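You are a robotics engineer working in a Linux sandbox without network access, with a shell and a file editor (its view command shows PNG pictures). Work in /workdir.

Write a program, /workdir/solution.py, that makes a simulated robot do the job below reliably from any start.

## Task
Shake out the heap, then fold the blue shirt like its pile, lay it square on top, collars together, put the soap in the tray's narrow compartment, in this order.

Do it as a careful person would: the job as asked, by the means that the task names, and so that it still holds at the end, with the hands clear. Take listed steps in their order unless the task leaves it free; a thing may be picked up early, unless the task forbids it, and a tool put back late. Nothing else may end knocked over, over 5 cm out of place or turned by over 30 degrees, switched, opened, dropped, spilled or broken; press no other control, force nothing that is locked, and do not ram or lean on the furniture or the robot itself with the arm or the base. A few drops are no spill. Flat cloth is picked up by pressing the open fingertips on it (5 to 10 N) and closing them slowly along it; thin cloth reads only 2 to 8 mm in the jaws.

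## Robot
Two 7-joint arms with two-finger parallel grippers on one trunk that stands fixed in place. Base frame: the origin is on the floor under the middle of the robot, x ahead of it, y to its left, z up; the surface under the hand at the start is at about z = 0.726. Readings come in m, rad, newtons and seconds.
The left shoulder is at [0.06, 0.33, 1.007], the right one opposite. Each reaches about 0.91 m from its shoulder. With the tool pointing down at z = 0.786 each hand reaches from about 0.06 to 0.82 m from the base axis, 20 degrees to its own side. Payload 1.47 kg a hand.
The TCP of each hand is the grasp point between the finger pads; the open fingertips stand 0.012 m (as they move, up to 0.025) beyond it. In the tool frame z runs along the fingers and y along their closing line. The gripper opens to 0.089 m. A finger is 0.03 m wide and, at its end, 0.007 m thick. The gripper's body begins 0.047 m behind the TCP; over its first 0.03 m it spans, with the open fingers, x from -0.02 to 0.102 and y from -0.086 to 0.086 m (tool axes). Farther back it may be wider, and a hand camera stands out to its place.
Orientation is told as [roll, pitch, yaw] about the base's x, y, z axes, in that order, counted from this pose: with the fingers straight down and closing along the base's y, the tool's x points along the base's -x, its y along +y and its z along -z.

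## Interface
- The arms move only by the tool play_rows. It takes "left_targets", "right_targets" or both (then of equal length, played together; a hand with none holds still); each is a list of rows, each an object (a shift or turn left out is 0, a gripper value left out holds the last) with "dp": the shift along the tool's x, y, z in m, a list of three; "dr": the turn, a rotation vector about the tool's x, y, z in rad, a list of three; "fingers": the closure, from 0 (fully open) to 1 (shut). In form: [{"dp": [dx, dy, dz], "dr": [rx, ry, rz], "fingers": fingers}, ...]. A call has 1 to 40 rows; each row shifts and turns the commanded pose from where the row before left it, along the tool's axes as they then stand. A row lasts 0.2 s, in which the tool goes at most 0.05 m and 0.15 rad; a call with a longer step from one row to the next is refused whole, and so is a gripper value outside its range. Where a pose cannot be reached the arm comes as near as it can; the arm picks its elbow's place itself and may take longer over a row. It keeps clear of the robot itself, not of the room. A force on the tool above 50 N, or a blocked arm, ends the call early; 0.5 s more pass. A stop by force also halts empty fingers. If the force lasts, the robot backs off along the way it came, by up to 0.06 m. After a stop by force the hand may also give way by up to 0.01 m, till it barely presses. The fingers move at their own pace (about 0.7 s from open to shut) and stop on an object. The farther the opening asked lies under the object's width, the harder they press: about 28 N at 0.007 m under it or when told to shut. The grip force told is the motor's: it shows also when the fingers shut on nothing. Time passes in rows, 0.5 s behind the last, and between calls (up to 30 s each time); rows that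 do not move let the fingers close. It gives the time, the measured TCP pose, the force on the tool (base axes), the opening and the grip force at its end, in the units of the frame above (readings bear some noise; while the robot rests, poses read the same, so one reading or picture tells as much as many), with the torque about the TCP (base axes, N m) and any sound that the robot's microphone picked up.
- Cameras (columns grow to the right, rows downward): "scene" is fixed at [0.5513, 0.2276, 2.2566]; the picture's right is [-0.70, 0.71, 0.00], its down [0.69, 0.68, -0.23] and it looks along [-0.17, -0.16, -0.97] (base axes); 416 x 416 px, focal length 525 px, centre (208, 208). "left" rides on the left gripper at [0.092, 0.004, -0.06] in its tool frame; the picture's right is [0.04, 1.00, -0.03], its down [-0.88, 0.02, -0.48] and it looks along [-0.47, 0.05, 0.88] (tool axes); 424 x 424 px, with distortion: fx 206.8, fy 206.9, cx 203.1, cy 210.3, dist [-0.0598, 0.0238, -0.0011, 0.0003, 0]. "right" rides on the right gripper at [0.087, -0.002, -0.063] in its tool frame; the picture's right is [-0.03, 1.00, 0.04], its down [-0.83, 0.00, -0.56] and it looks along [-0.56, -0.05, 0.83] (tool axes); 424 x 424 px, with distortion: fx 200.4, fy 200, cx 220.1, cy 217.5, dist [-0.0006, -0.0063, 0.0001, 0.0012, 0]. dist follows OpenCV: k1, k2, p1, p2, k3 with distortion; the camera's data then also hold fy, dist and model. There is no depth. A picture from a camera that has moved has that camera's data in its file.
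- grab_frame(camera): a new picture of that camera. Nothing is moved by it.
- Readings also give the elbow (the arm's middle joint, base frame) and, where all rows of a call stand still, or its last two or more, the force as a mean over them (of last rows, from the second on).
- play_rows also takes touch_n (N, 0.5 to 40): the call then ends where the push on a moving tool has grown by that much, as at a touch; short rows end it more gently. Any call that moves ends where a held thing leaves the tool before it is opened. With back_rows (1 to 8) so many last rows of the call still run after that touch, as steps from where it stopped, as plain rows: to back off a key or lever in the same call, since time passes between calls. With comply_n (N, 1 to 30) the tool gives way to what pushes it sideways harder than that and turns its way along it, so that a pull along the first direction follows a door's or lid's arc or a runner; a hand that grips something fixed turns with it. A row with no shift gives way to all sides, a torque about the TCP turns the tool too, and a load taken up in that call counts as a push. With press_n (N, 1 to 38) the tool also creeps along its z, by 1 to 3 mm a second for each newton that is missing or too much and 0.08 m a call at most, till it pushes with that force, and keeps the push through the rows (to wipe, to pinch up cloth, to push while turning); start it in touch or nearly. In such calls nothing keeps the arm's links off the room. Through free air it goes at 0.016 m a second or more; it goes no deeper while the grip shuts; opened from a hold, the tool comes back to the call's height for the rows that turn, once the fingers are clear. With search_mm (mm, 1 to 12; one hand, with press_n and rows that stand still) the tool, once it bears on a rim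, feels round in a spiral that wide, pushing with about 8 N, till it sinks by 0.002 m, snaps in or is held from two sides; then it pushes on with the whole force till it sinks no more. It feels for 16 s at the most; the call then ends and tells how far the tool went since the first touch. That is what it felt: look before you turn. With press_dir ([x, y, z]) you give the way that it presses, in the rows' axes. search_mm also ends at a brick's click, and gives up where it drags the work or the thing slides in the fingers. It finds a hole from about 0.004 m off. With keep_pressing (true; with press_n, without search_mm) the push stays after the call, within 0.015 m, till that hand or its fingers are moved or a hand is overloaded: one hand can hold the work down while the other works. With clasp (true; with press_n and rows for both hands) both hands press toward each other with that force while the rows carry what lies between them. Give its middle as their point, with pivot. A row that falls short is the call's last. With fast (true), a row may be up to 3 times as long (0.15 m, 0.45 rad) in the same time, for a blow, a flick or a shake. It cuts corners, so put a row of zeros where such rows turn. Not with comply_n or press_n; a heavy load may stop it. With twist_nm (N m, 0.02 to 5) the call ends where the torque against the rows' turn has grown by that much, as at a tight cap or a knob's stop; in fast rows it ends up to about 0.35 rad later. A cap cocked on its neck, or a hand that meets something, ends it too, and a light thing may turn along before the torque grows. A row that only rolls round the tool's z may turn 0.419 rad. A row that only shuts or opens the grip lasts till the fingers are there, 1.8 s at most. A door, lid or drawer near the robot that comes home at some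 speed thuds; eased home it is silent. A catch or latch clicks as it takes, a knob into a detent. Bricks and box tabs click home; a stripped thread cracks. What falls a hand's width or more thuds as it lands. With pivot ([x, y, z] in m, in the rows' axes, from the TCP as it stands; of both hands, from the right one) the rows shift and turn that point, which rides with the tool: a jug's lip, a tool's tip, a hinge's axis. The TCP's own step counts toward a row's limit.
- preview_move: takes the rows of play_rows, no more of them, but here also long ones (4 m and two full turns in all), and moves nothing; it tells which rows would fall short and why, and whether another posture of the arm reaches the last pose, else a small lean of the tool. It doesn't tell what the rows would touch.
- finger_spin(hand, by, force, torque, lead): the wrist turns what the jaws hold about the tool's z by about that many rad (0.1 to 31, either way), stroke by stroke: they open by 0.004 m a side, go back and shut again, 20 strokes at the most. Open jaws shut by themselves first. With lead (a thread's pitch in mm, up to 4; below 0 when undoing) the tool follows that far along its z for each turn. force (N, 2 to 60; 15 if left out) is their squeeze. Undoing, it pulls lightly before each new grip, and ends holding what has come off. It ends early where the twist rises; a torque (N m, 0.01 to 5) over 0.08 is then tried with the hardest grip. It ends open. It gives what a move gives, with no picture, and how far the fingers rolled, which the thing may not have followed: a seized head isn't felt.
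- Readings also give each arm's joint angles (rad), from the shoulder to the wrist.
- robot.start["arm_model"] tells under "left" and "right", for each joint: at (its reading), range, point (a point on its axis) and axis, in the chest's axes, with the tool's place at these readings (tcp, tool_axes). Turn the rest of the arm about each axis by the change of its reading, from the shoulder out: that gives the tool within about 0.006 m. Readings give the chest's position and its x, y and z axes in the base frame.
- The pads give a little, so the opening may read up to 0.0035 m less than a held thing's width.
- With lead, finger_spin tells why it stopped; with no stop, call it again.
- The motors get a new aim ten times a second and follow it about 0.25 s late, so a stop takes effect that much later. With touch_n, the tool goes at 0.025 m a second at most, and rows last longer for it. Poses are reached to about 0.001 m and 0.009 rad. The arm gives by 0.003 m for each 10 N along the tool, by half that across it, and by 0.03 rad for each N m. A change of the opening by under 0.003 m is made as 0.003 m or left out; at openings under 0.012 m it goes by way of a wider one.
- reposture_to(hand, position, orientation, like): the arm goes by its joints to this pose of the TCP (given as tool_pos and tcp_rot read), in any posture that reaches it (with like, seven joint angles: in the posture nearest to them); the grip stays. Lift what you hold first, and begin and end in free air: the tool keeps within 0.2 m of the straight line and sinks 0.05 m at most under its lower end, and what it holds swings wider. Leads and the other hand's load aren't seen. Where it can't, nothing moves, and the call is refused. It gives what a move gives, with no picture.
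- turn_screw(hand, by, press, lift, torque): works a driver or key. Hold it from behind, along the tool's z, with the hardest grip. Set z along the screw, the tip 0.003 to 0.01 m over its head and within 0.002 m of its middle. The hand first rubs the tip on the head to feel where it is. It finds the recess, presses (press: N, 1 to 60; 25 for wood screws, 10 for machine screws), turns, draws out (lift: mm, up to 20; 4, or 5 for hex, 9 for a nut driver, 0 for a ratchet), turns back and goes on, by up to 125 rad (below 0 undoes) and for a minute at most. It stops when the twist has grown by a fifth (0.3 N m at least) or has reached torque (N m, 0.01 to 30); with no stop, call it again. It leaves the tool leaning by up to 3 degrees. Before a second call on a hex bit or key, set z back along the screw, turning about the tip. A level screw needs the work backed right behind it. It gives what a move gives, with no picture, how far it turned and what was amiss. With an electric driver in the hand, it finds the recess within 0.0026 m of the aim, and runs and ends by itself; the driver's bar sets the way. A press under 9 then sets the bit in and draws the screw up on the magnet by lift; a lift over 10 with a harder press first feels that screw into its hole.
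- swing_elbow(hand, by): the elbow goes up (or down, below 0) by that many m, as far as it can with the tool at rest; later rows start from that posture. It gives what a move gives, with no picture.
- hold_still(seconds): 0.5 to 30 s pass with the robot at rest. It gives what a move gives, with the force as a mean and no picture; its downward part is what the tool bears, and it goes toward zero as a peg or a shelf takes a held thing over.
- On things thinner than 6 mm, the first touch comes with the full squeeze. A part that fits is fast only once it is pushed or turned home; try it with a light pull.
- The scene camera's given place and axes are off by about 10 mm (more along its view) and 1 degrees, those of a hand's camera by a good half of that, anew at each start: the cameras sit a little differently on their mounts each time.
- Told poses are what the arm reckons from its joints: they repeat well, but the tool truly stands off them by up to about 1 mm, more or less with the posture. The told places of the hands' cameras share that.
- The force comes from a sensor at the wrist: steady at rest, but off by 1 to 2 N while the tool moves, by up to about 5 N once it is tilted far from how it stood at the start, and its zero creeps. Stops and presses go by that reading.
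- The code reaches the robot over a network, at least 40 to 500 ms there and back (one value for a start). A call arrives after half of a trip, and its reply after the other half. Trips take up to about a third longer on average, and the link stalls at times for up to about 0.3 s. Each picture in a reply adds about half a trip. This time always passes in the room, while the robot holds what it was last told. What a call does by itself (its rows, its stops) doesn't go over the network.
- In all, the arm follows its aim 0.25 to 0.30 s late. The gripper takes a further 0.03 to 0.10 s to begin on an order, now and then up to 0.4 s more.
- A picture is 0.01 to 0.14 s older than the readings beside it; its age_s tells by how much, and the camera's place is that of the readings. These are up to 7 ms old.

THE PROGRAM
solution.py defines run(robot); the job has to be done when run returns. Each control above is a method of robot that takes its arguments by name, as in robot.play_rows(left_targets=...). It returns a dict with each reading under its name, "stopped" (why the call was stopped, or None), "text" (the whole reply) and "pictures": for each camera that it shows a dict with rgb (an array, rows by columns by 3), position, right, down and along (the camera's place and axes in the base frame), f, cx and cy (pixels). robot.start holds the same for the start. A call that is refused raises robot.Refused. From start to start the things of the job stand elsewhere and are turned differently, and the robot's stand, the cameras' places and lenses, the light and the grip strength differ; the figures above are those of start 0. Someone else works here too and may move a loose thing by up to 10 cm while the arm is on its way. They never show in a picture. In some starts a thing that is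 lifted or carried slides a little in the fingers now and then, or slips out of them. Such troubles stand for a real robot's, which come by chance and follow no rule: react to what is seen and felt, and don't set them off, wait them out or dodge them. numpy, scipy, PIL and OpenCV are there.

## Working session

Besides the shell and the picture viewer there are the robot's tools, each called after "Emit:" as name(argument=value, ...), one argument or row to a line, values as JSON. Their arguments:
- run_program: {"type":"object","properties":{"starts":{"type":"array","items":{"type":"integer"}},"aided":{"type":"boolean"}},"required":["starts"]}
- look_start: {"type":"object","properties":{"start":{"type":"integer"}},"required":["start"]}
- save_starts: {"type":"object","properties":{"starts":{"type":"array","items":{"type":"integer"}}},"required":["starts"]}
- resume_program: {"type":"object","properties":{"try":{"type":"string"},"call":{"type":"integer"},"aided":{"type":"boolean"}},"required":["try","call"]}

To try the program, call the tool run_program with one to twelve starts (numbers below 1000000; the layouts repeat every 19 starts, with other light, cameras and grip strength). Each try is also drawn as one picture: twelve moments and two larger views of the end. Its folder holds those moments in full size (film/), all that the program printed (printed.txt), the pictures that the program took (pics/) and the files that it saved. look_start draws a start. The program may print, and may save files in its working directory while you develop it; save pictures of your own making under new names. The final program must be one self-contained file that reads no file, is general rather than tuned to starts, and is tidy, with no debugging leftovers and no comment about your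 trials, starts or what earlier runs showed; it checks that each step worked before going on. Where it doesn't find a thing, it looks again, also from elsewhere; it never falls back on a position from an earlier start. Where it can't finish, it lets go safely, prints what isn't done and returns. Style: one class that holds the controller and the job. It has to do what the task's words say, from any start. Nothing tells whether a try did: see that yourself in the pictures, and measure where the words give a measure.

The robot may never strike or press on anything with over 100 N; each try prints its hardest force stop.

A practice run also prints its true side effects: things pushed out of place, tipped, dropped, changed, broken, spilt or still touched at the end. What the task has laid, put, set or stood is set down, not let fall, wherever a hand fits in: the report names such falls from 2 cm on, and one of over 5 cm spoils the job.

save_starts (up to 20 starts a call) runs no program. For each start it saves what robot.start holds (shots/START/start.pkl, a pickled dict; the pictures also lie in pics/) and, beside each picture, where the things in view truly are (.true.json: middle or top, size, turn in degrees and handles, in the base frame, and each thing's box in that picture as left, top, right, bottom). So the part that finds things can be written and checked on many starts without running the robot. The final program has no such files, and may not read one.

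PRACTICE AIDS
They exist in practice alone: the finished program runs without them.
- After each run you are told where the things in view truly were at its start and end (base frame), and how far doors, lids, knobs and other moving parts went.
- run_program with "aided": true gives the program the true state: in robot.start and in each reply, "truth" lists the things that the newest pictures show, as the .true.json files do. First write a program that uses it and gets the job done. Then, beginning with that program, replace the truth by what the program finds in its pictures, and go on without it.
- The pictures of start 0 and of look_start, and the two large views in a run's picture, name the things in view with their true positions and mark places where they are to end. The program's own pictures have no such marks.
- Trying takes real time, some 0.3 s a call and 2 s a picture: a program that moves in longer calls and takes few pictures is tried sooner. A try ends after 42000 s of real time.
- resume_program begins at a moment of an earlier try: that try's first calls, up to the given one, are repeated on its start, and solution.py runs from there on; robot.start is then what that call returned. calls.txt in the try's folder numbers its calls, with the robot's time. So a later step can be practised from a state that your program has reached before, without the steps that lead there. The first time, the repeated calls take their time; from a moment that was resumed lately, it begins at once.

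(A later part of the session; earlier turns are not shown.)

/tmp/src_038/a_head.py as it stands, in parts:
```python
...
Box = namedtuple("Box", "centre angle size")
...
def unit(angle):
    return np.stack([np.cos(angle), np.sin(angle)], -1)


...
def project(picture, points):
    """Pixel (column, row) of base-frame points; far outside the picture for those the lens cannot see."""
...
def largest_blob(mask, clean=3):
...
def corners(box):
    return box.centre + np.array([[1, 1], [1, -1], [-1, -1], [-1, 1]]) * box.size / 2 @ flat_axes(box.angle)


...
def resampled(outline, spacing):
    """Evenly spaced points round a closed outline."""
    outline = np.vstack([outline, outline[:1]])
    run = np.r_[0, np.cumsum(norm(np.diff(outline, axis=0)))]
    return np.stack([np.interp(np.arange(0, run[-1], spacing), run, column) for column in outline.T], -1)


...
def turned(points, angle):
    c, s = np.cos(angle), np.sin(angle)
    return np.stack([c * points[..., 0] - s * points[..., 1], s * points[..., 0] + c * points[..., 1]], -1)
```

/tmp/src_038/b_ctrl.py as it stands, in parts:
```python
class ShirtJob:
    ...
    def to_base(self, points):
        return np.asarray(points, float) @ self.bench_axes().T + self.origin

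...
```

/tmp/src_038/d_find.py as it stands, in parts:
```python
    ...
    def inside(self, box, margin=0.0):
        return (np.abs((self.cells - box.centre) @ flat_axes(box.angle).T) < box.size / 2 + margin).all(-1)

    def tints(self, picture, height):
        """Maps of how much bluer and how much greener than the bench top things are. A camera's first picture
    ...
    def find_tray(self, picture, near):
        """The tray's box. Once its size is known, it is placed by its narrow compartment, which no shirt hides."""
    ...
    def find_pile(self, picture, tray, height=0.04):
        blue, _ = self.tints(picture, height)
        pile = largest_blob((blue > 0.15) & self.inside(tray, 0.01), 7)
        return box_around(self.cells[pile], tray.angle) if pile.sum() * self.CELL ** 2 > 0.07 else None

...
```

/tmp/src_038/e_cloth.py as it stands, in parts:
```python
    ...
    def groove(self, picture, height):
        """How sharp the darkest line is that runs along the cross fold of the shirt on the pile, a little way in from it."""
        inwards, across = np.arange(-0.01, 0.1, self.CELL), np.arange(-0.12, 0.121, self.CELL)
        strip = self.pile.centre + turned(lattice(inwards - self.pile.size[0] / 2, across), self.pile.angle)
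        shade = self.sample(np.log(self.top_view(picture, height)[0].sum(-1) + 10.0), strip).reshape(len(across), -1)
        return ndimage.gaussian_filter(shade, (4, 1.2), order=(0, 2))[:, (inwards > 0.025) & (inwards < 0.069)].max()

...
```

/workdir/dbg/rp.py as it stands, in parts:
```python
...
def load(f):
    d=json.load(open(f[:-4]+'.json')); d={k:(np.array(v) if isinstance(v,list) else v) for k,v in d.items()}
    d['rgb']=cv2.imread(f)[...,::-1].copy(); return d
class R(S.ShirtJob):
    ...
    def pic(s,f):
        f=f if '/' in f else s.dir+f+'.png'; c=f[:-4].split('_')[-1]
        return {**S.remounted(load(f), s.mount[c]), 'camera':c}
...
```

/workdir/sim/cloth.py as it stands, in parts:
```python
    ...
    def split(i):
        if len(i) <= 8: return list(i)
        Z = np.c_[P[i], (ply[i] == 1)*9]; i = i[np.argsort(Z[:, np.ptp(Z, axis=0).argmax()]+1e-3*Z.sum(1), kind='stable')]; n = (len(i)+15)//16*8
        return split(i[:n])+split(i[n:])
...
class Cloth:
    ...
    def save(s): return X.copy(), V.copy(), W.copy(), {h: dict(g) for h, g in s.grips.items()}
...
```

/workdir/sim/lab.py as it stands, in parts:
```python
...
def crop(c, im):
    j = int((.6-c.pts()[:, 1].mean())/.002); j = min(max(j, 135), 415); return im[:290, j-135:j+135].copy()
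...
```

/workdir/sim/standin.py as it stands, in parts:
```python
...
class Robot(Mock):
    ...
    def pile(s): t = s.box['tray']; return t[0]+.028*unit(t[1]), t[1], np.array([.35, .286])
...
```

View /workdir/runs/038_start276/film.png

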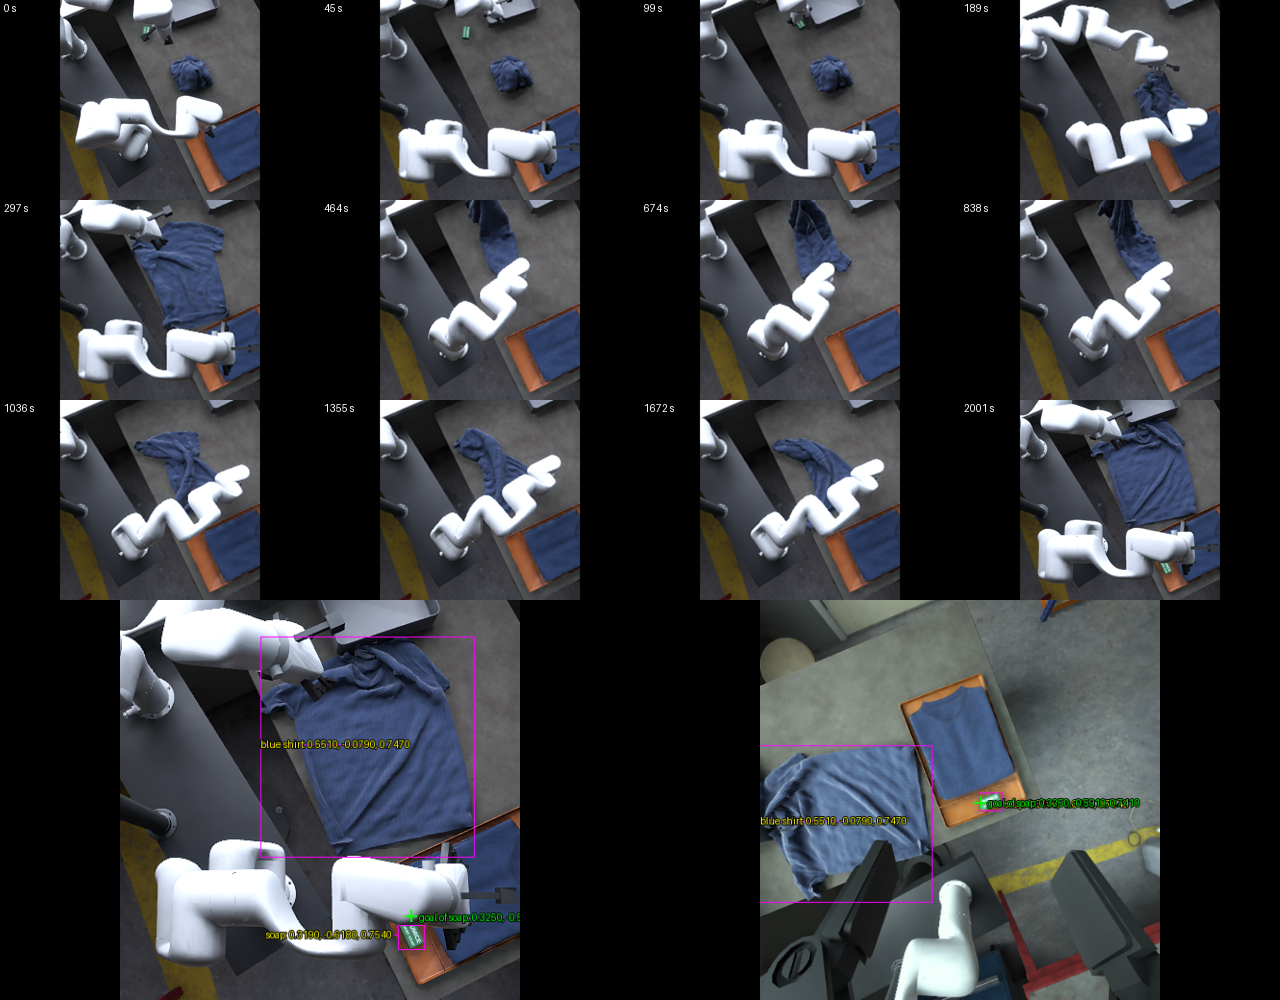

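```bash
cd /workdir; cat dbg/rp.py; python3 - <<'E'
from PIL import Image, ImageDraw
import glob,os
fs=sorted(glob.glob('runs/038_start276/pics/*.png'))
fs=[f for f in fs if 100<int(os.path.basename(f)[:3])<830]
W=10; S=200
out=Image.new('RGB',(W*S,((len(fs)+W-1)//W)*S))
for i,f in enumerate(fs):
    im=Image.open(f).convert('RGB').crop((50,10,370,330)).resize((S,S))
    ImageDraw.Draw(im).text((2,2),os.path.basename(f)[:-4],fill=(255,255,0))
    out.paste(im,((i%W)*S,(i//W)*S))
out.save('dbg/t.png')
E
```

```text
import sys, glob, json, cv2, numpy as np, importlib.util
sys.path.insert(0,'/workdir')
import solution as S
def load(f):
    d=json.load(open(f[:-4]+'.json')); d={k:(np.array(v) if isinstance(v,list) else v) for k,v in d.items()}
    d['rgb']=cv2.imread(f)[...,::-1].copy(); return d
class R(S.ShirtJob):
    def __init__(s, run):
        s.dir='/workdir/runs/'+run.replace('_','_start')+'/pics/'
        s.files=sorted(glob.glob(s.dir+'*.png'))
        class Rb: start={'pictures':{c:load(s.dir+f'000_{c}.png') for c in S.CAMERAS}}
        s.queue=s.files[3:]
        super().__init__(Rb); s.survey()
    def reposture(s,*a): pass
    def travel(s,*a): pass
    def pic(s,f):
        f=f if '/' in f else s.dir+f+'.png'; c=f[:-4].split('_')[-1]
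        return {**S.remounted(load(f), s.mount[c]), 'camera':c}
    def picture(s,c):
        f=s.queue.pop(0); assert c in f.split('/')[-1],(f,c); return s.pic(f)
```

View /workdir/dbg/t.png

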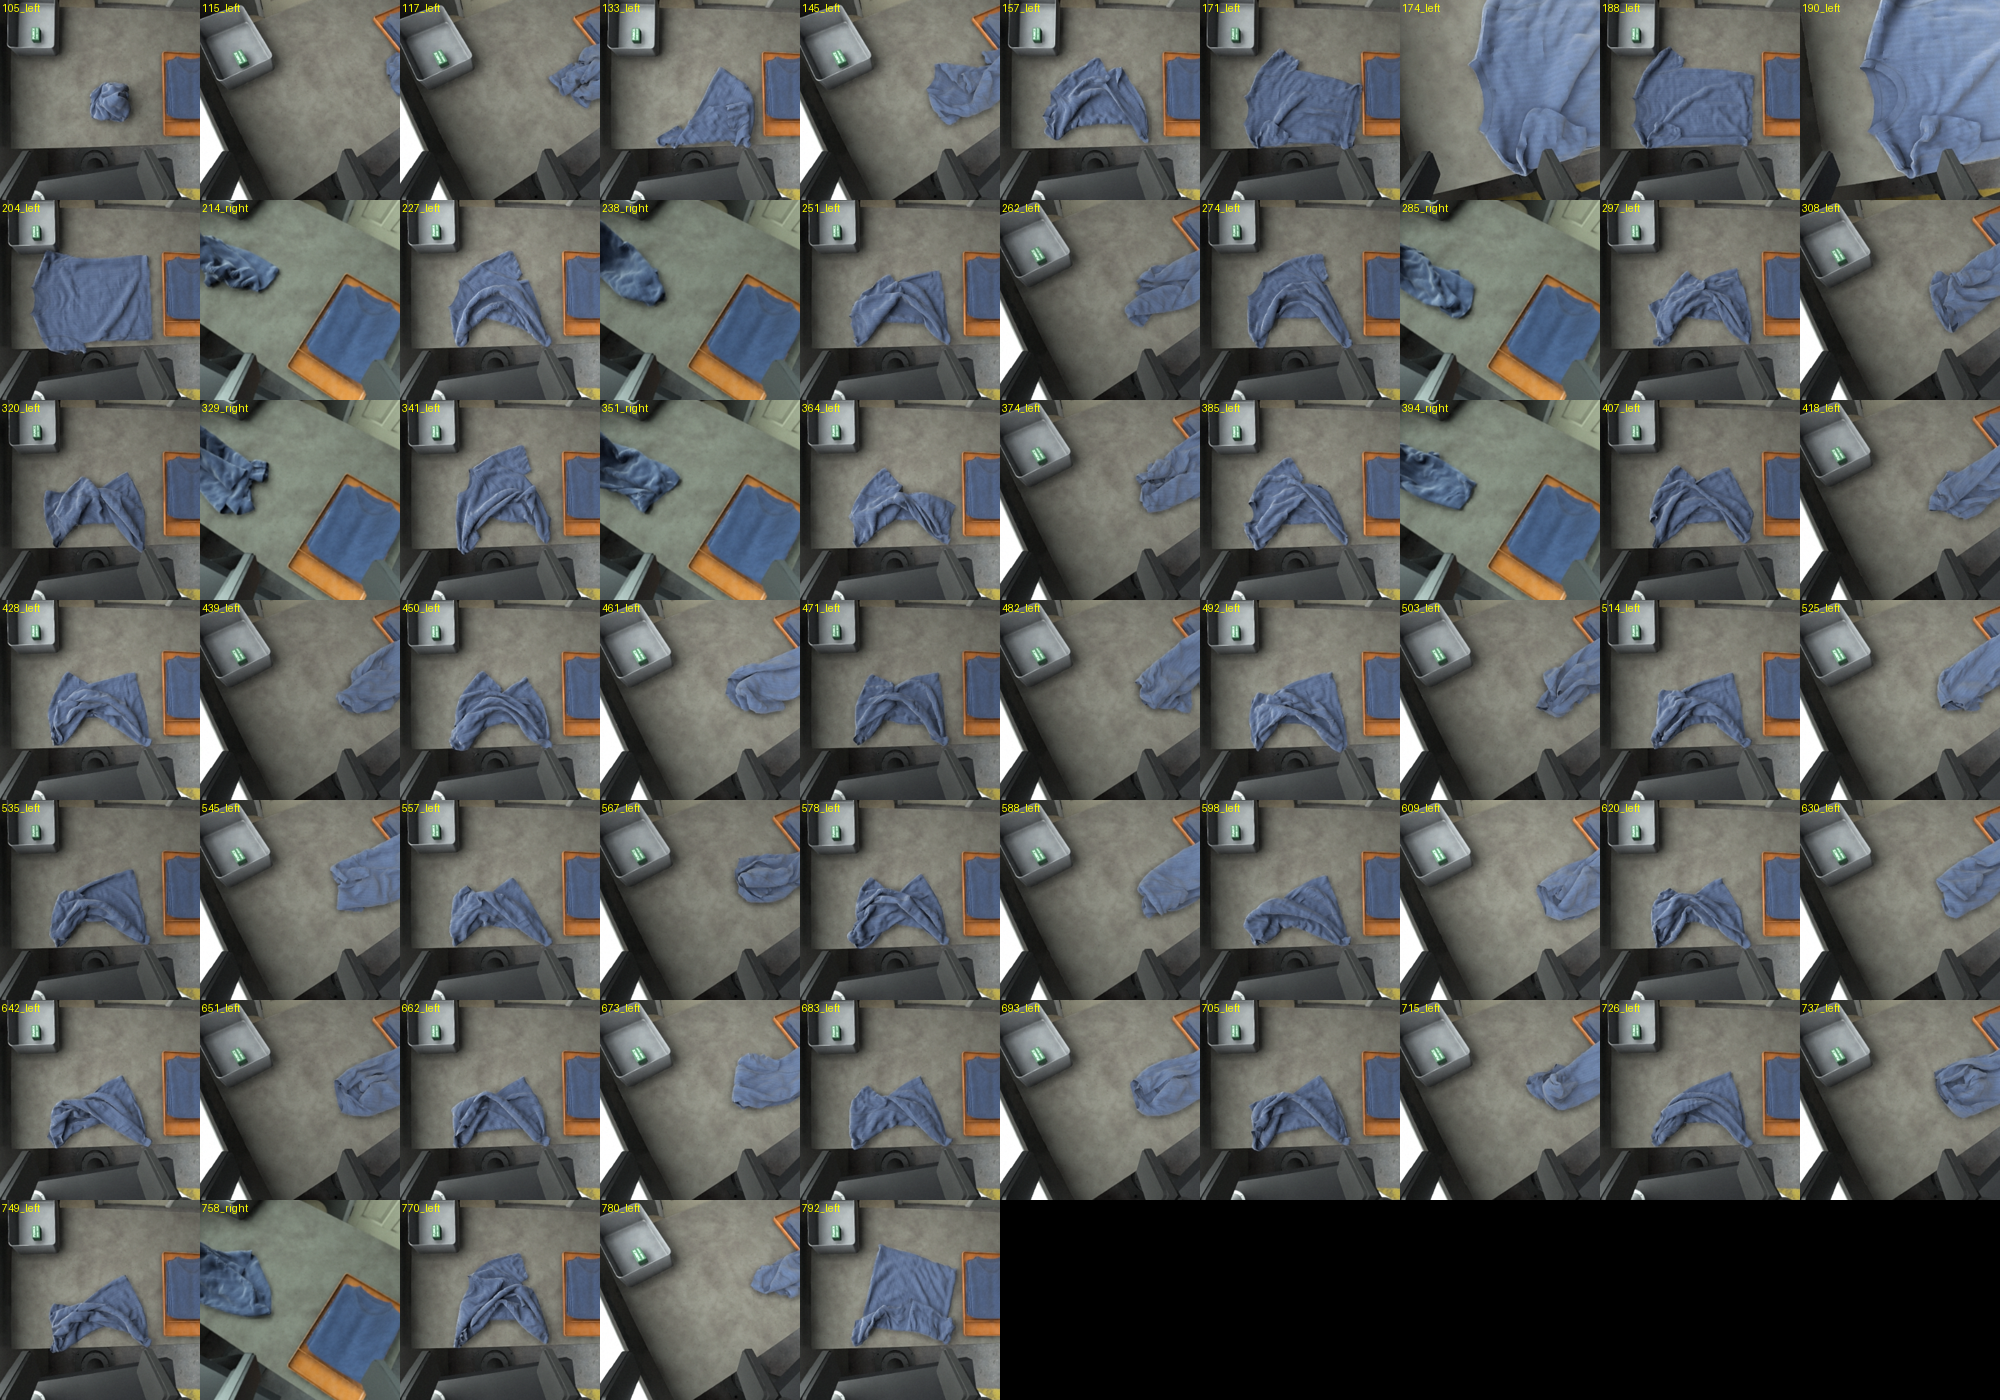

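```bash
cd /workdir; cat > dbg/sheet.py <<'E'
import sys,glob,os,json
import numpy as np
from PIL import Image, ImageDraw
rows=[]
fs=[]
for run in sys.argv[1:]:
    all_=sorted(glob.glob('/workdir/runs/'+run.replace('_','_start')+'/pics/*_left.png'))
    pos=[np.array(json.load(open(f[:-4]+'.json'))['position']) for f in all_]
    z=max(p[2] for p in pos[6:])
    fs+=[(run,f) for f,p in zip(all_,pos) if p[2]>z-0.03 and int(os.path.basename(f).split('_')[0])>60]
W=12; S=166
out=Image.new('RGB',(W*S,((len(fs)+W-1)//W)*S))
for i,(run,f) in enumerate(fs):
    im=Image.open(f).convert('RGB').crop((70,20,350,300)).resize((S,S))
    ImageDraw.Draw(im).text((2,2),run[4:]+' '+os.path.basename(f)[:-9],fill=(255,255,0))
    out.paste(im,((i%W)*S,(i//W)*S))
out.save('/workdir/dbg/t.png')
E
python3 dbg/sheet.py 038_271 038_273 038_274 038_278 038_279 038_270 038_272 038_275 038_277 038_280 038_281; sed -n 185,260p runs/038_start276/calls.txt | tr '\n' ';'
```

```text
185 420.9 s play_rows;186 423.3 s reposture_to;187 426.1 s reposture_to;188 426.3 s grab_frame;189 429.2 s reposture_to;190 431.8 s reposture_to;191 434.8 s play_rows;192 435.7 s play_rows;193 436.9 s play_rows;194 440.2 s play_rows;195 443.3 s play_rows;196 447.0 s play_rows;197 449.9 s play_rows;198 450.1 s grab_frame;199 452.7 s reposture_to;200 454.9 s play_rows;201 455.8 s play_rows;202 456.8 s play_rows;203 464.3 s play_rows;204 466.5 s play_rows;205 469.4 s play_rows;206 474.9 s play_rows;207 477.7 s play_rows;208 480.1 s reposture_to;209 482.9 s reposture_to;210 483.1 s grab_frame;211 487.2 s reposture_to;212 490.2 s reposture_to;213 493.1 s play_rows;214 494.1 s play_rows;215 495.0 s play_rows;216 499.1 s play_rows;217 501.9 s play_rows;218 504.1 s play_rows;219 507.8 s play_rows;220 508.1 s grab_frame;221 510.9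 s reposture_to;222 513.9 s play_rows;223 514.8 s play_rows;224 518.0 s play_rows;225 521.0 s play_rows;226 523.9 s play_rows;227 529.5 s play_rows;228 532.3 s play_rows;229 534.6 s reposture_to;230 536.8 s reposture_to;231 537.1 s grab_frame;232 540.0 s reposture_to;233 541.9 s reposture_to;234 544.0 s play_rows;235 545.0 s play_rows;236 546.0 s play_rows;237 549.2 s play_rows;238 552.3 s play_rows;239 556.1 s play_rows;240 559.1 s play_rows;241 559.3 s grab_frame;242 562.5 s reposture_to;243 564.7 s play_rows;244 565.7 s play_rows;245 569.8 s play_rows;246 572.8 s play_rows;247 575.7 s play_rows;248 581.3 s play_rows;249 584.1 s play_rows;250 586.5 s reposture_to;251 588.5 s reposture_to;252 588.7 s grab_frame;253 592.9 s reposture_to;254 595.2 s reposture_to;255 597.3 s play_rows;256 598.3 s play_rows;257 599.2 s play_rows;258 606.3 s play_rows;259 609.1 s play_rows;260 611.1 s play_rows;
```

View /workdir/dbg/t.png

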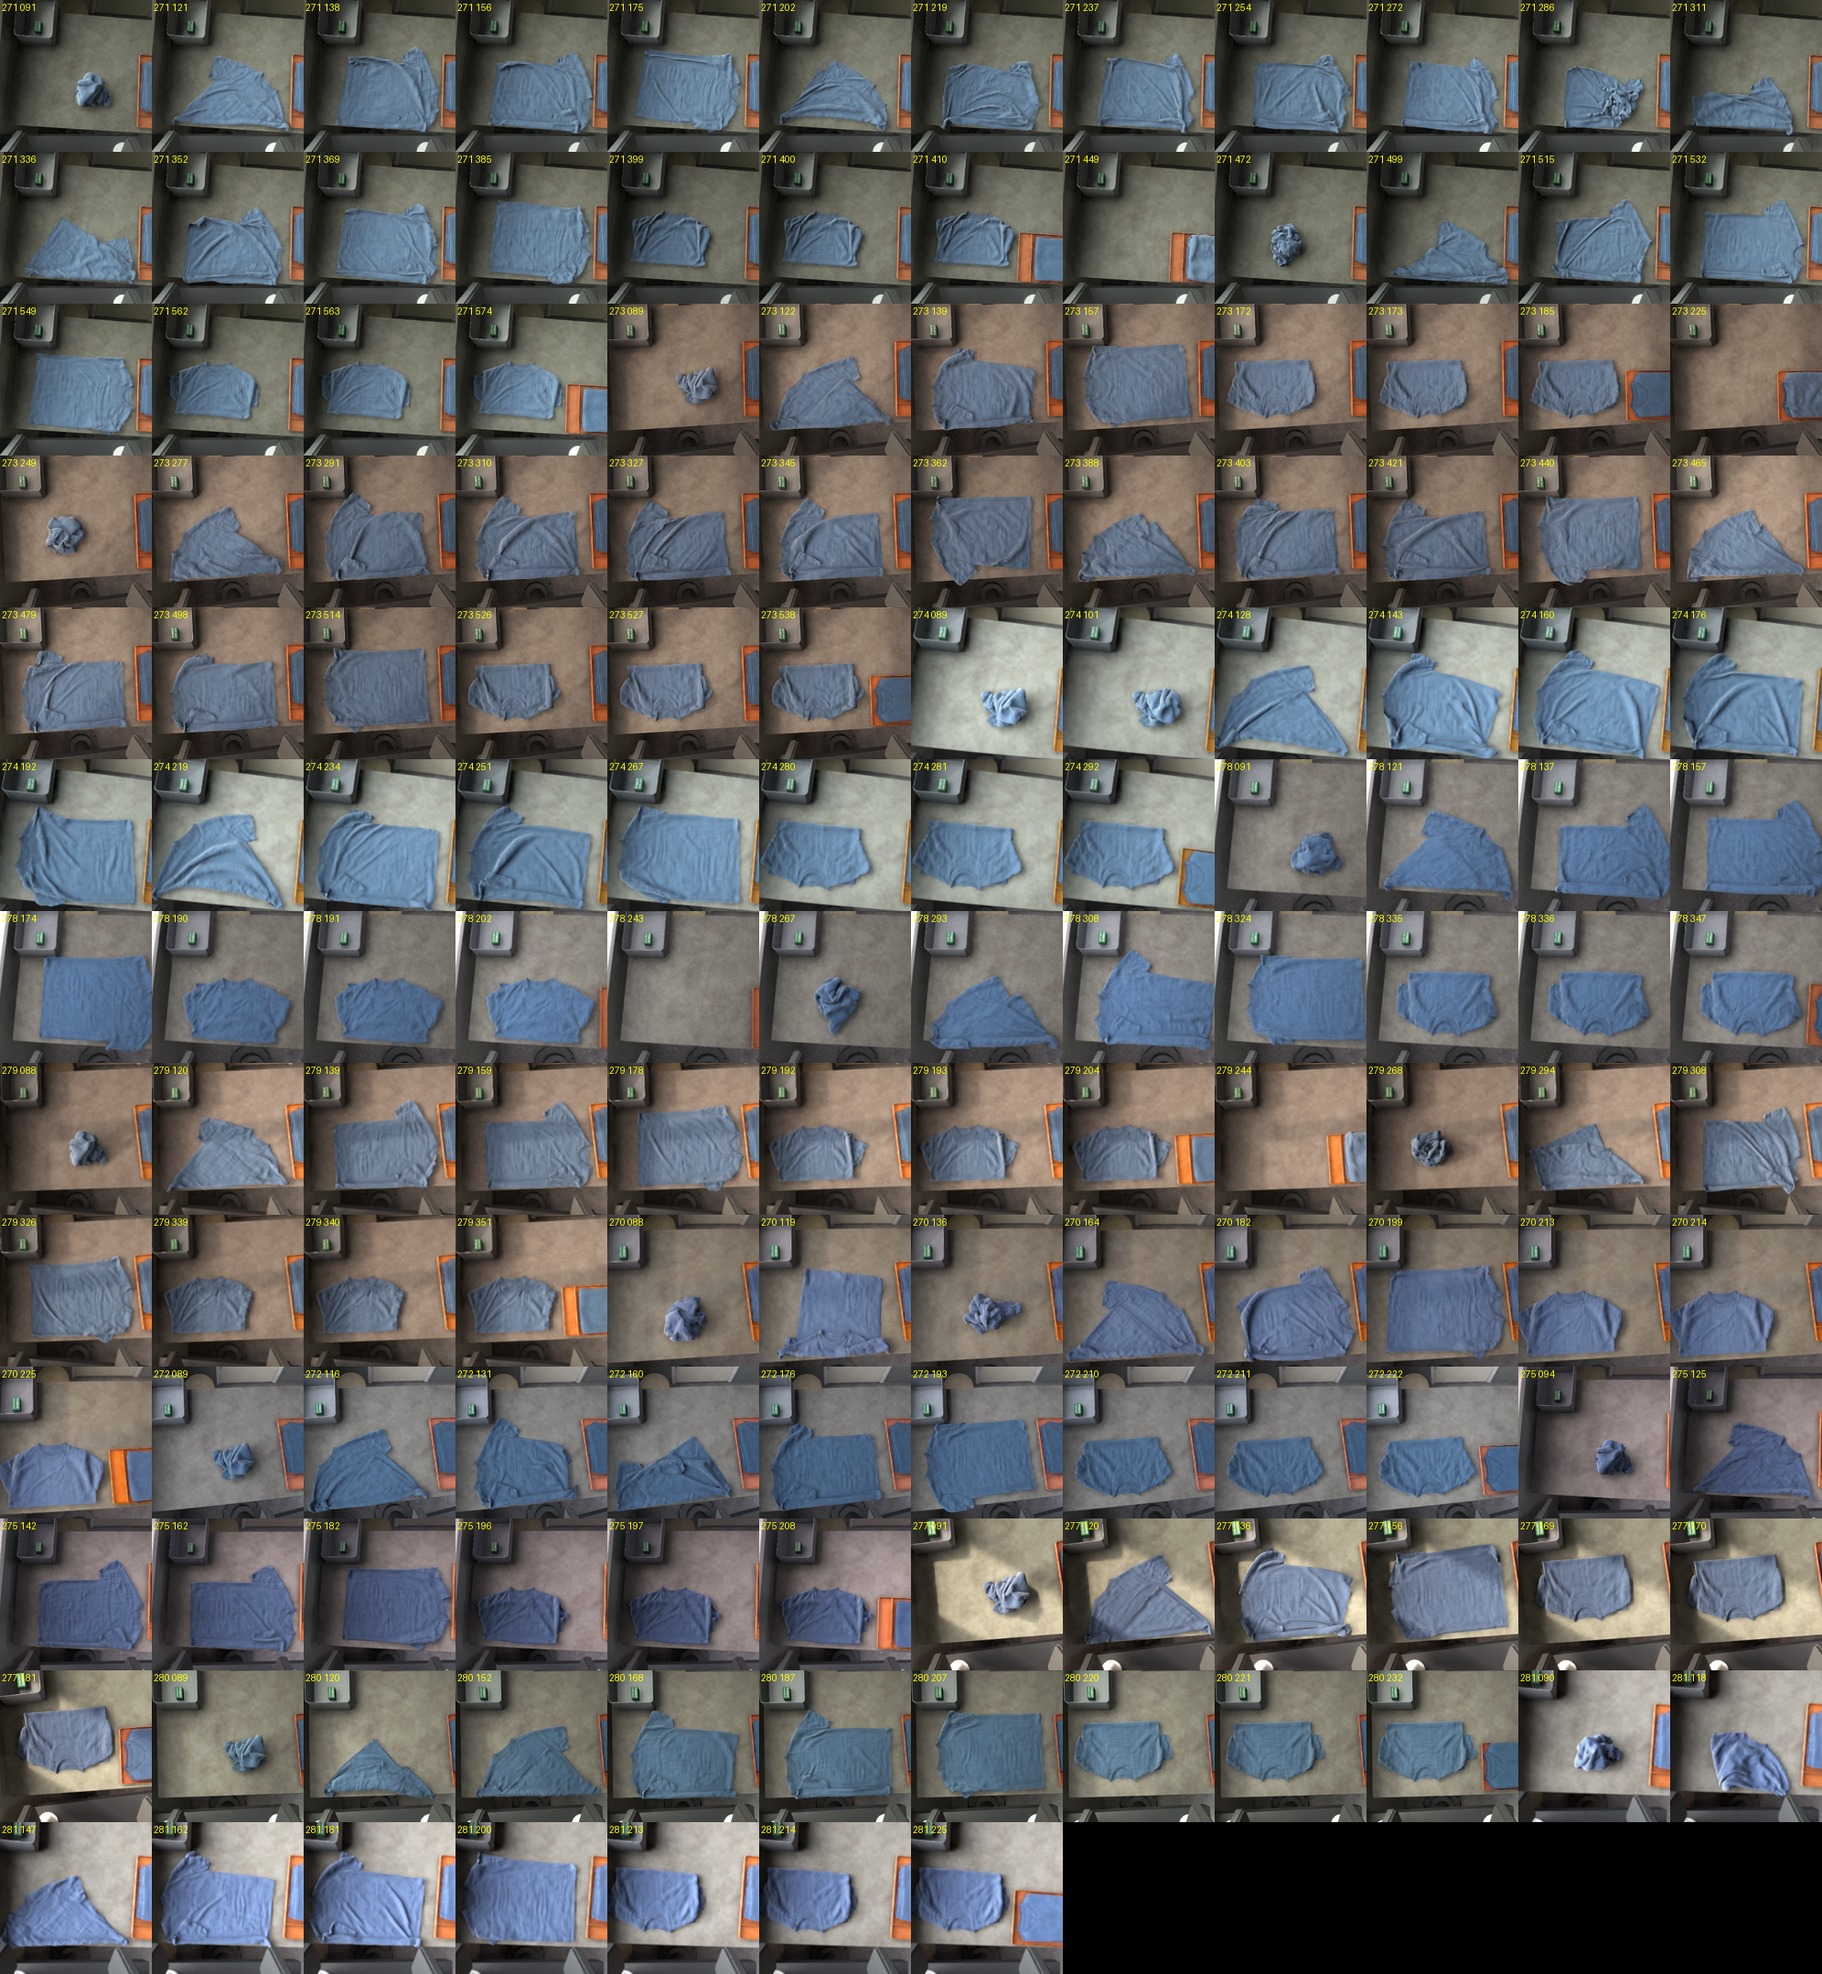

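```bash
cd /workdir; cmp solution.py /tmp/final_038.py; cat dbg/pk2.py | head -60; for n in 271 273 275 278 279; do echo $n; ls runs/038_start$n/pics | grep png | tr '\n' ' ' | sed 's/\.png//g; s/_left/L/g; s/_right/R/g'; echo; done
```

```text
from h import *
import h as HH, re
def enh(im):
    g=cv2.cvtColor(im,cv2.COLOR_BGR2GRAY).astype(np.float32); g=np.clip(128+(np.log(g+5)-blur(np.log(g+5),25))*350,0,255).astype(np.uint8); return cv2.cvtColor(g,cv2.COLOR_GRAY2BGR)
ims=[]
for run in sys.argv[1:]:
    L=open('/workdir/runs/'+run.replace('_','_start')+'/log.txt').read()
    a=int(re.findall(r'\[(\d+)\] pic left spread_shirt/locate_shirt.*\nOUTLINE',L)[-1]); b=int(re.findall(r'\[(\d+)\] pic left side_fold',L)[-1]); d=int(re.findall(r'\[(\d+)\] pic right check_packet',L)[-2])
    for n in (a,b):
        c,p,_=at(run,n); im,f=patch(c,p,np.array([.28,.2]),.38,.005,480); ims.append(cv2.putText(enh(im),f'{run}:{n}',(5,20),0,.6,(0,255,255),2))
    for n in (d,d+2):
        c,p,_=at(run,n); im,f=patch(c,p,c.pile.centre,.25,.058,480)
        for q in resampled(corners(c.pile),.02): cv2.circle(im,f(q).tolist(),1,(0,0,255),-1)
        ims.append(im)
    HH._H.clear()
sheet(ims,4)
271
000L 000R 000_scene 002R 006L 008R 012L 013R 016L 017R 021L 022R 023_scene 024R 027R 031L 033L 045L 047L 049L 052L 065L 067L 070L 081L 083L 091L 103L 121L 138L 140R 156L 158R 175L 186L 202L 219L 221R 237L 239R 254L 256R 272L 274R 286L 296R 311L 321R 336L 352L 354R 369L 371R 385L 399L 400L 401R 409R 410L 445R 449L 450R 451_scene 462R 471R 472L 480L 499L 515L 518R 532L 534R 549L 562L 563L 564R 573R 574L 610R 612R 614R 622R 624L 626L 636L 638L 640L 650L 652R 654R 665R 668L 670L 679L 681L 
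273
000L 000R 000_scene 002R 006L 007R 012L 013R 017L 018R 021L 022R 024_scene 025R 027R 031L 033L 045L 047L 050L 063L 066L 068L 080L 082L 089L 101R 122L 139L 141L 157L 172L 173L 174R 184R 185L 221R 225L 226R 227_scene 239R 248R 249L 258R 277L 291L 293L 310L 312L 327L 329L 345L 347L 362L 372R 388L 403L 405L 421L 423L 440L 450R 465L 479L 481L 498L 500L 514L 526L 527L 528R 537R 538L 572R 574R 576R 584R 586L 588L 597L 600L 602L 612L 614R 616R 626R 629L 632L 641L 643L 
275
000L 000R 000_scene 002R 006L 007R 012L 013R 016L 017R 021L 022R 023_scene 024R 027R 032L 035L 046L 048L 051L 053L 067L 069L 072L 083L 086L 094L 105L 125L 142L 145R 162L 164R 182L 196L 197L 198R 207R 208L 244R 246R 248R 257R 259L 261L 271L 273L 275L 286L 288R 290R 301R 304L 306L 316L 318L 
278
000L 000R 000_scene 002R 006L 007R 011L 012R 016L 017R 020L 021R 022_scene 023R 026R 031L 033L 045L 047L 049L 052L 065L 067L 070L 081L 083L 091L 102L 121L 137L 139R 157L 159R 174L 190L 191L 192R 201R 202L 238R 243L 244R 245_scene 257R 266R 267L 276R 293L 308L 310L 324L 335L 336L 337R 346R 347L 383R 385R 387R 395R 397L 399L 409L 411L 413L 423L 425R 427R 438R 441L 443L 452L 454L 
279
000L 000R 000_scene 002R 006L 007R 011L 012R 016L 017R 020L 021R 022_scene 023R 024R 028L 030L 041L 044L 046L 048L 062L 064L 066L 078L 080L 088L 100L 120L 139L 142R 159L 161R 178L 192L 193L 194R 203R 204L 240R 244L 245R 246_scene 258R 267R 268L 276R 294L 308L 310R 326L 339L 340L 341R 350R 351L 386R 388R 390R 398R 400L 402L 412L 414L 416L 427L 429R 431R 441R 444L 446L 456L 458L 
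```

```bash
cd /workdir; python3 - <<'E'
from PIL import Image, ImageDraw
out=Image.new('RGB',(1600,1200))
for i,n in enumerate(range(270,282)):
    im=Image.open(f'runs/038_start{n}/film.png').convert('RGB').crop((760,600,1160,1000)).crop((80,30,320,270)).resize((400,400),Image.LANCZOS)
    ImageDraw.Draw(im).text((2,2),str(n),fill=(255,255,0))
    out.paste(im,((i%4)*400,(i//4)*400))
out.save('dbg/t.png')
E
```

```text
(no output)
```

View /workdir/dbg/t.png

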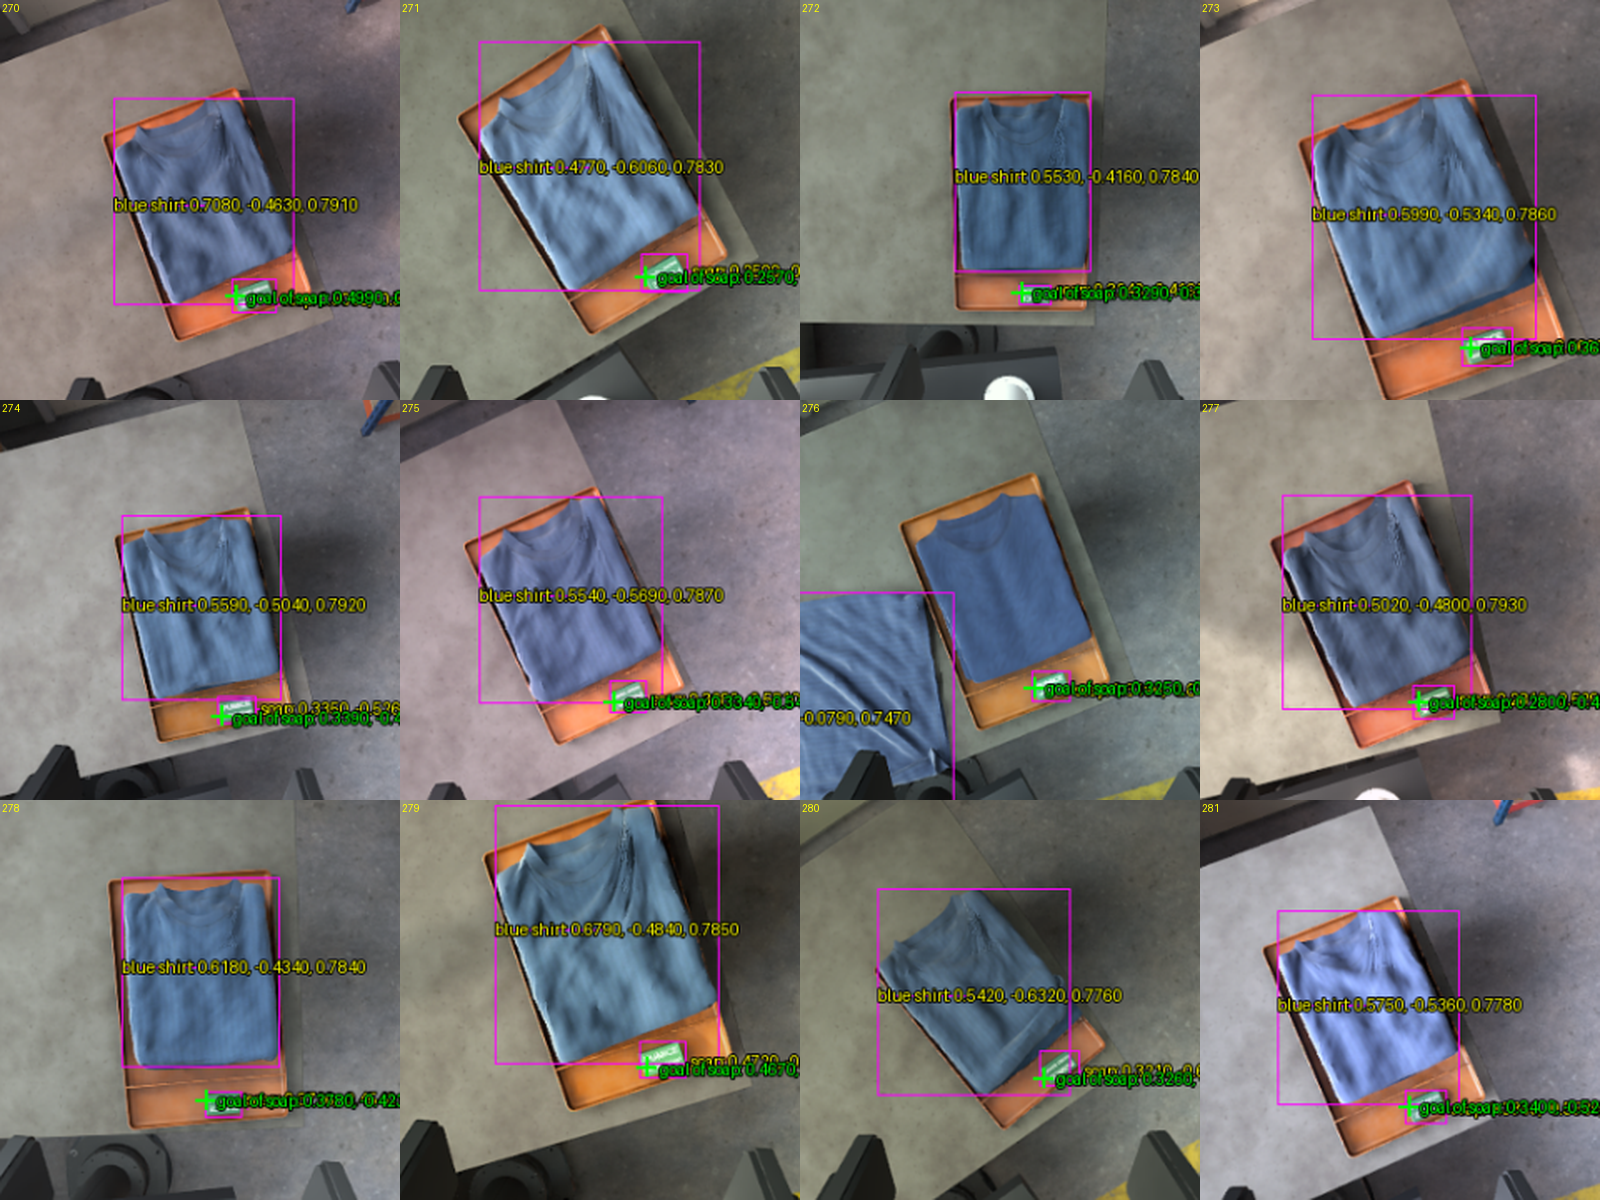

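```bash
cd /workdir/dbg; cat > pk3.py <<'E'
from rp import *
import os,re
from PIL import Image, ImageDraw
def patch(c,p,centre,ang,half,h,n=400):
    g=np.linspace(half,-half,n); P=np.stack(np.meshgrid(g,g,indexing='ij'),-1)
    Q=centre+S.turned(P,ang); px=S.project(p,c.to_base(np.dstack([Q,np.full((n,n),h)]))).astype(np.float32)
    f=lambda q:((half-S.turned(np.asarray(q)-centre,-ang))/(2*half)*(n-1))[...,::-1]
    return cv2.remap(np.ascontiguousarray(p['rgb']),px,None,cv2.INTER_CUBIC),f
ims=[]
for run in sys.argv[1:]:
    c=R(run); names=[os.path.basename(f)[:-4] for f in c.files]
    names.sort(key=lambda s:int(s.split('_')[0]))
    num=[int(n.split('_')[0]) for n in names]
    for i in range(3,len(names)):
        if num[i]-num[i-1]>30 and names[i].endswith('right') and names[i-2].endswith('right'):
            p0=c.pic(names[i-2]); best=None
            for a in (np.pi/2,-np.pi/2):
                t=c.find_tray(p0,a); pl=t and c.find_pile(p0,t)
                if pl and (pl.centre-t.centre)@S.unit(t.angle)>0: best=(t,pl)
            c.tray,c.pile=best; pile=c.pile; p=c.pic(names[i]); h=S.PILE_TOP+.015
            packet=S.largest_blob((c.tints(p,h)[0]>.25)&c.inside(pile,.12),5)
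            L=S.turned(c.cells[packet]-pile.centre,-pile.angle)
            wc=S.Box(pile.centre+.005*S.unit(pile.angle),pile.angle,pile.size+[.01,0])
            print(run,names[i],'pile',pile.size.round(3),'over far/left',(L.max(0)-pile.size/2).round(3),'near/right',(-L.min(0)-pile.size/2).round(3),'out',(packet&~c.inside(wc,.02)).sum(),'groove %.3f'%c.groove(p,h))
            im,f=patch(c,p,pile.centre,pile.angle,.24,h); im=Image.fromarray(im); d=ImageDraw.Draw(im)
            for q in f(S.resampled(S.corners(pile),.02)): d.ellipse([q[0]-1,q[1]-1,q[0]+1,q[1]+1],fill=(255,0,0))
            d.text((3,3),run+' '+names[i],fill=(255,255,0)); ims.append(im)
W=5; out=Image.new('RGB',(W*400,(len(ims)+W-1)//W*400))
for i,im in enumerate(ims): out.paste(im,(i%W*400,i//W*400))
out.save('t.png')
E
time python3 pk3.py 038_270 038_271 038_272 038_273 038_274 038_275 038_277 038_278 038_279 038_280 038_281
```

```text
038_270 262_right pile [0.35  0.276] over far/left [0.002 0.002] near/right [ 0.011 -0.001] out 0 groove 0.022
038_271 445_right pile [0.354 0.276] over far/left [-0.006  0.009] near/right [-0.002  0.012] out 0 groove 0.090
038_271 610_right pile [0.353 0.276] over far/left [0.006 0.01 ] near/right [-0.003 -0.003] out 0 groove 0.019
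038_272 258_right pile [0.352 0.277] over far/left [0.009 0.   ] near/right [-0.004  0.001] out 0 groove 0.010
038_273 221_right pile [0.351 0.278] over far/left [0.016 0.002] near/right [-0.008 -0.002] out 0 groove 0.105
038_273 572_right pile [0.352 0.276] over far/left [0.01  0.012] near/right [-0.006  0.01 ] out 0 groove 0.020
038_274 327_right pile [0.352 0.276] over far/left [0.008 0.006] near/right [ 0.002 -0.002] out 0 groove 0.024
038_275 244_right pile [0.352 0.276] over far/left [0.004 0.016] near/right [-0.001 -0.001] out 0 groove 0.023
038_277 218_right pile [0.352 0.276] over far/left [0.01  0.004] near/right [-0.002  0.   ] out 0 groove 0.019
038_278 238_right pile [0.351 0.274] over far/left [0.008 0.027] near/right [-0.001 -0.   ] out 76 groove 0.040
038_278 383_right pile [0.349 0.278] over far/left [0.008 0.002] near/right [0.002 0.005] out 0 groove 0.017
038_279 240_right pile [0.352 0.275] over far/left [0.002 0.022] near/right [0.    0.002] out 15 groove 0.051
038_279 386_right pile [0.352 0.274] over far/left [0.008 0.014] near/right [ 0.002 -0.003] out 0 groove 0.027
038_280 268_right pile [0.352 0.279] over far/left [0.013 0.002] near/right [-0.007  0.002] out 0 groove 0.064
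038_281 261_right pile [0.357 0.275] over far/left [0.018 0.   ] near/right [-0.001 -0.001] out 0 groove 0.018
real	2m8.253s
user	2m18.376s
sys	0m2.882s
```

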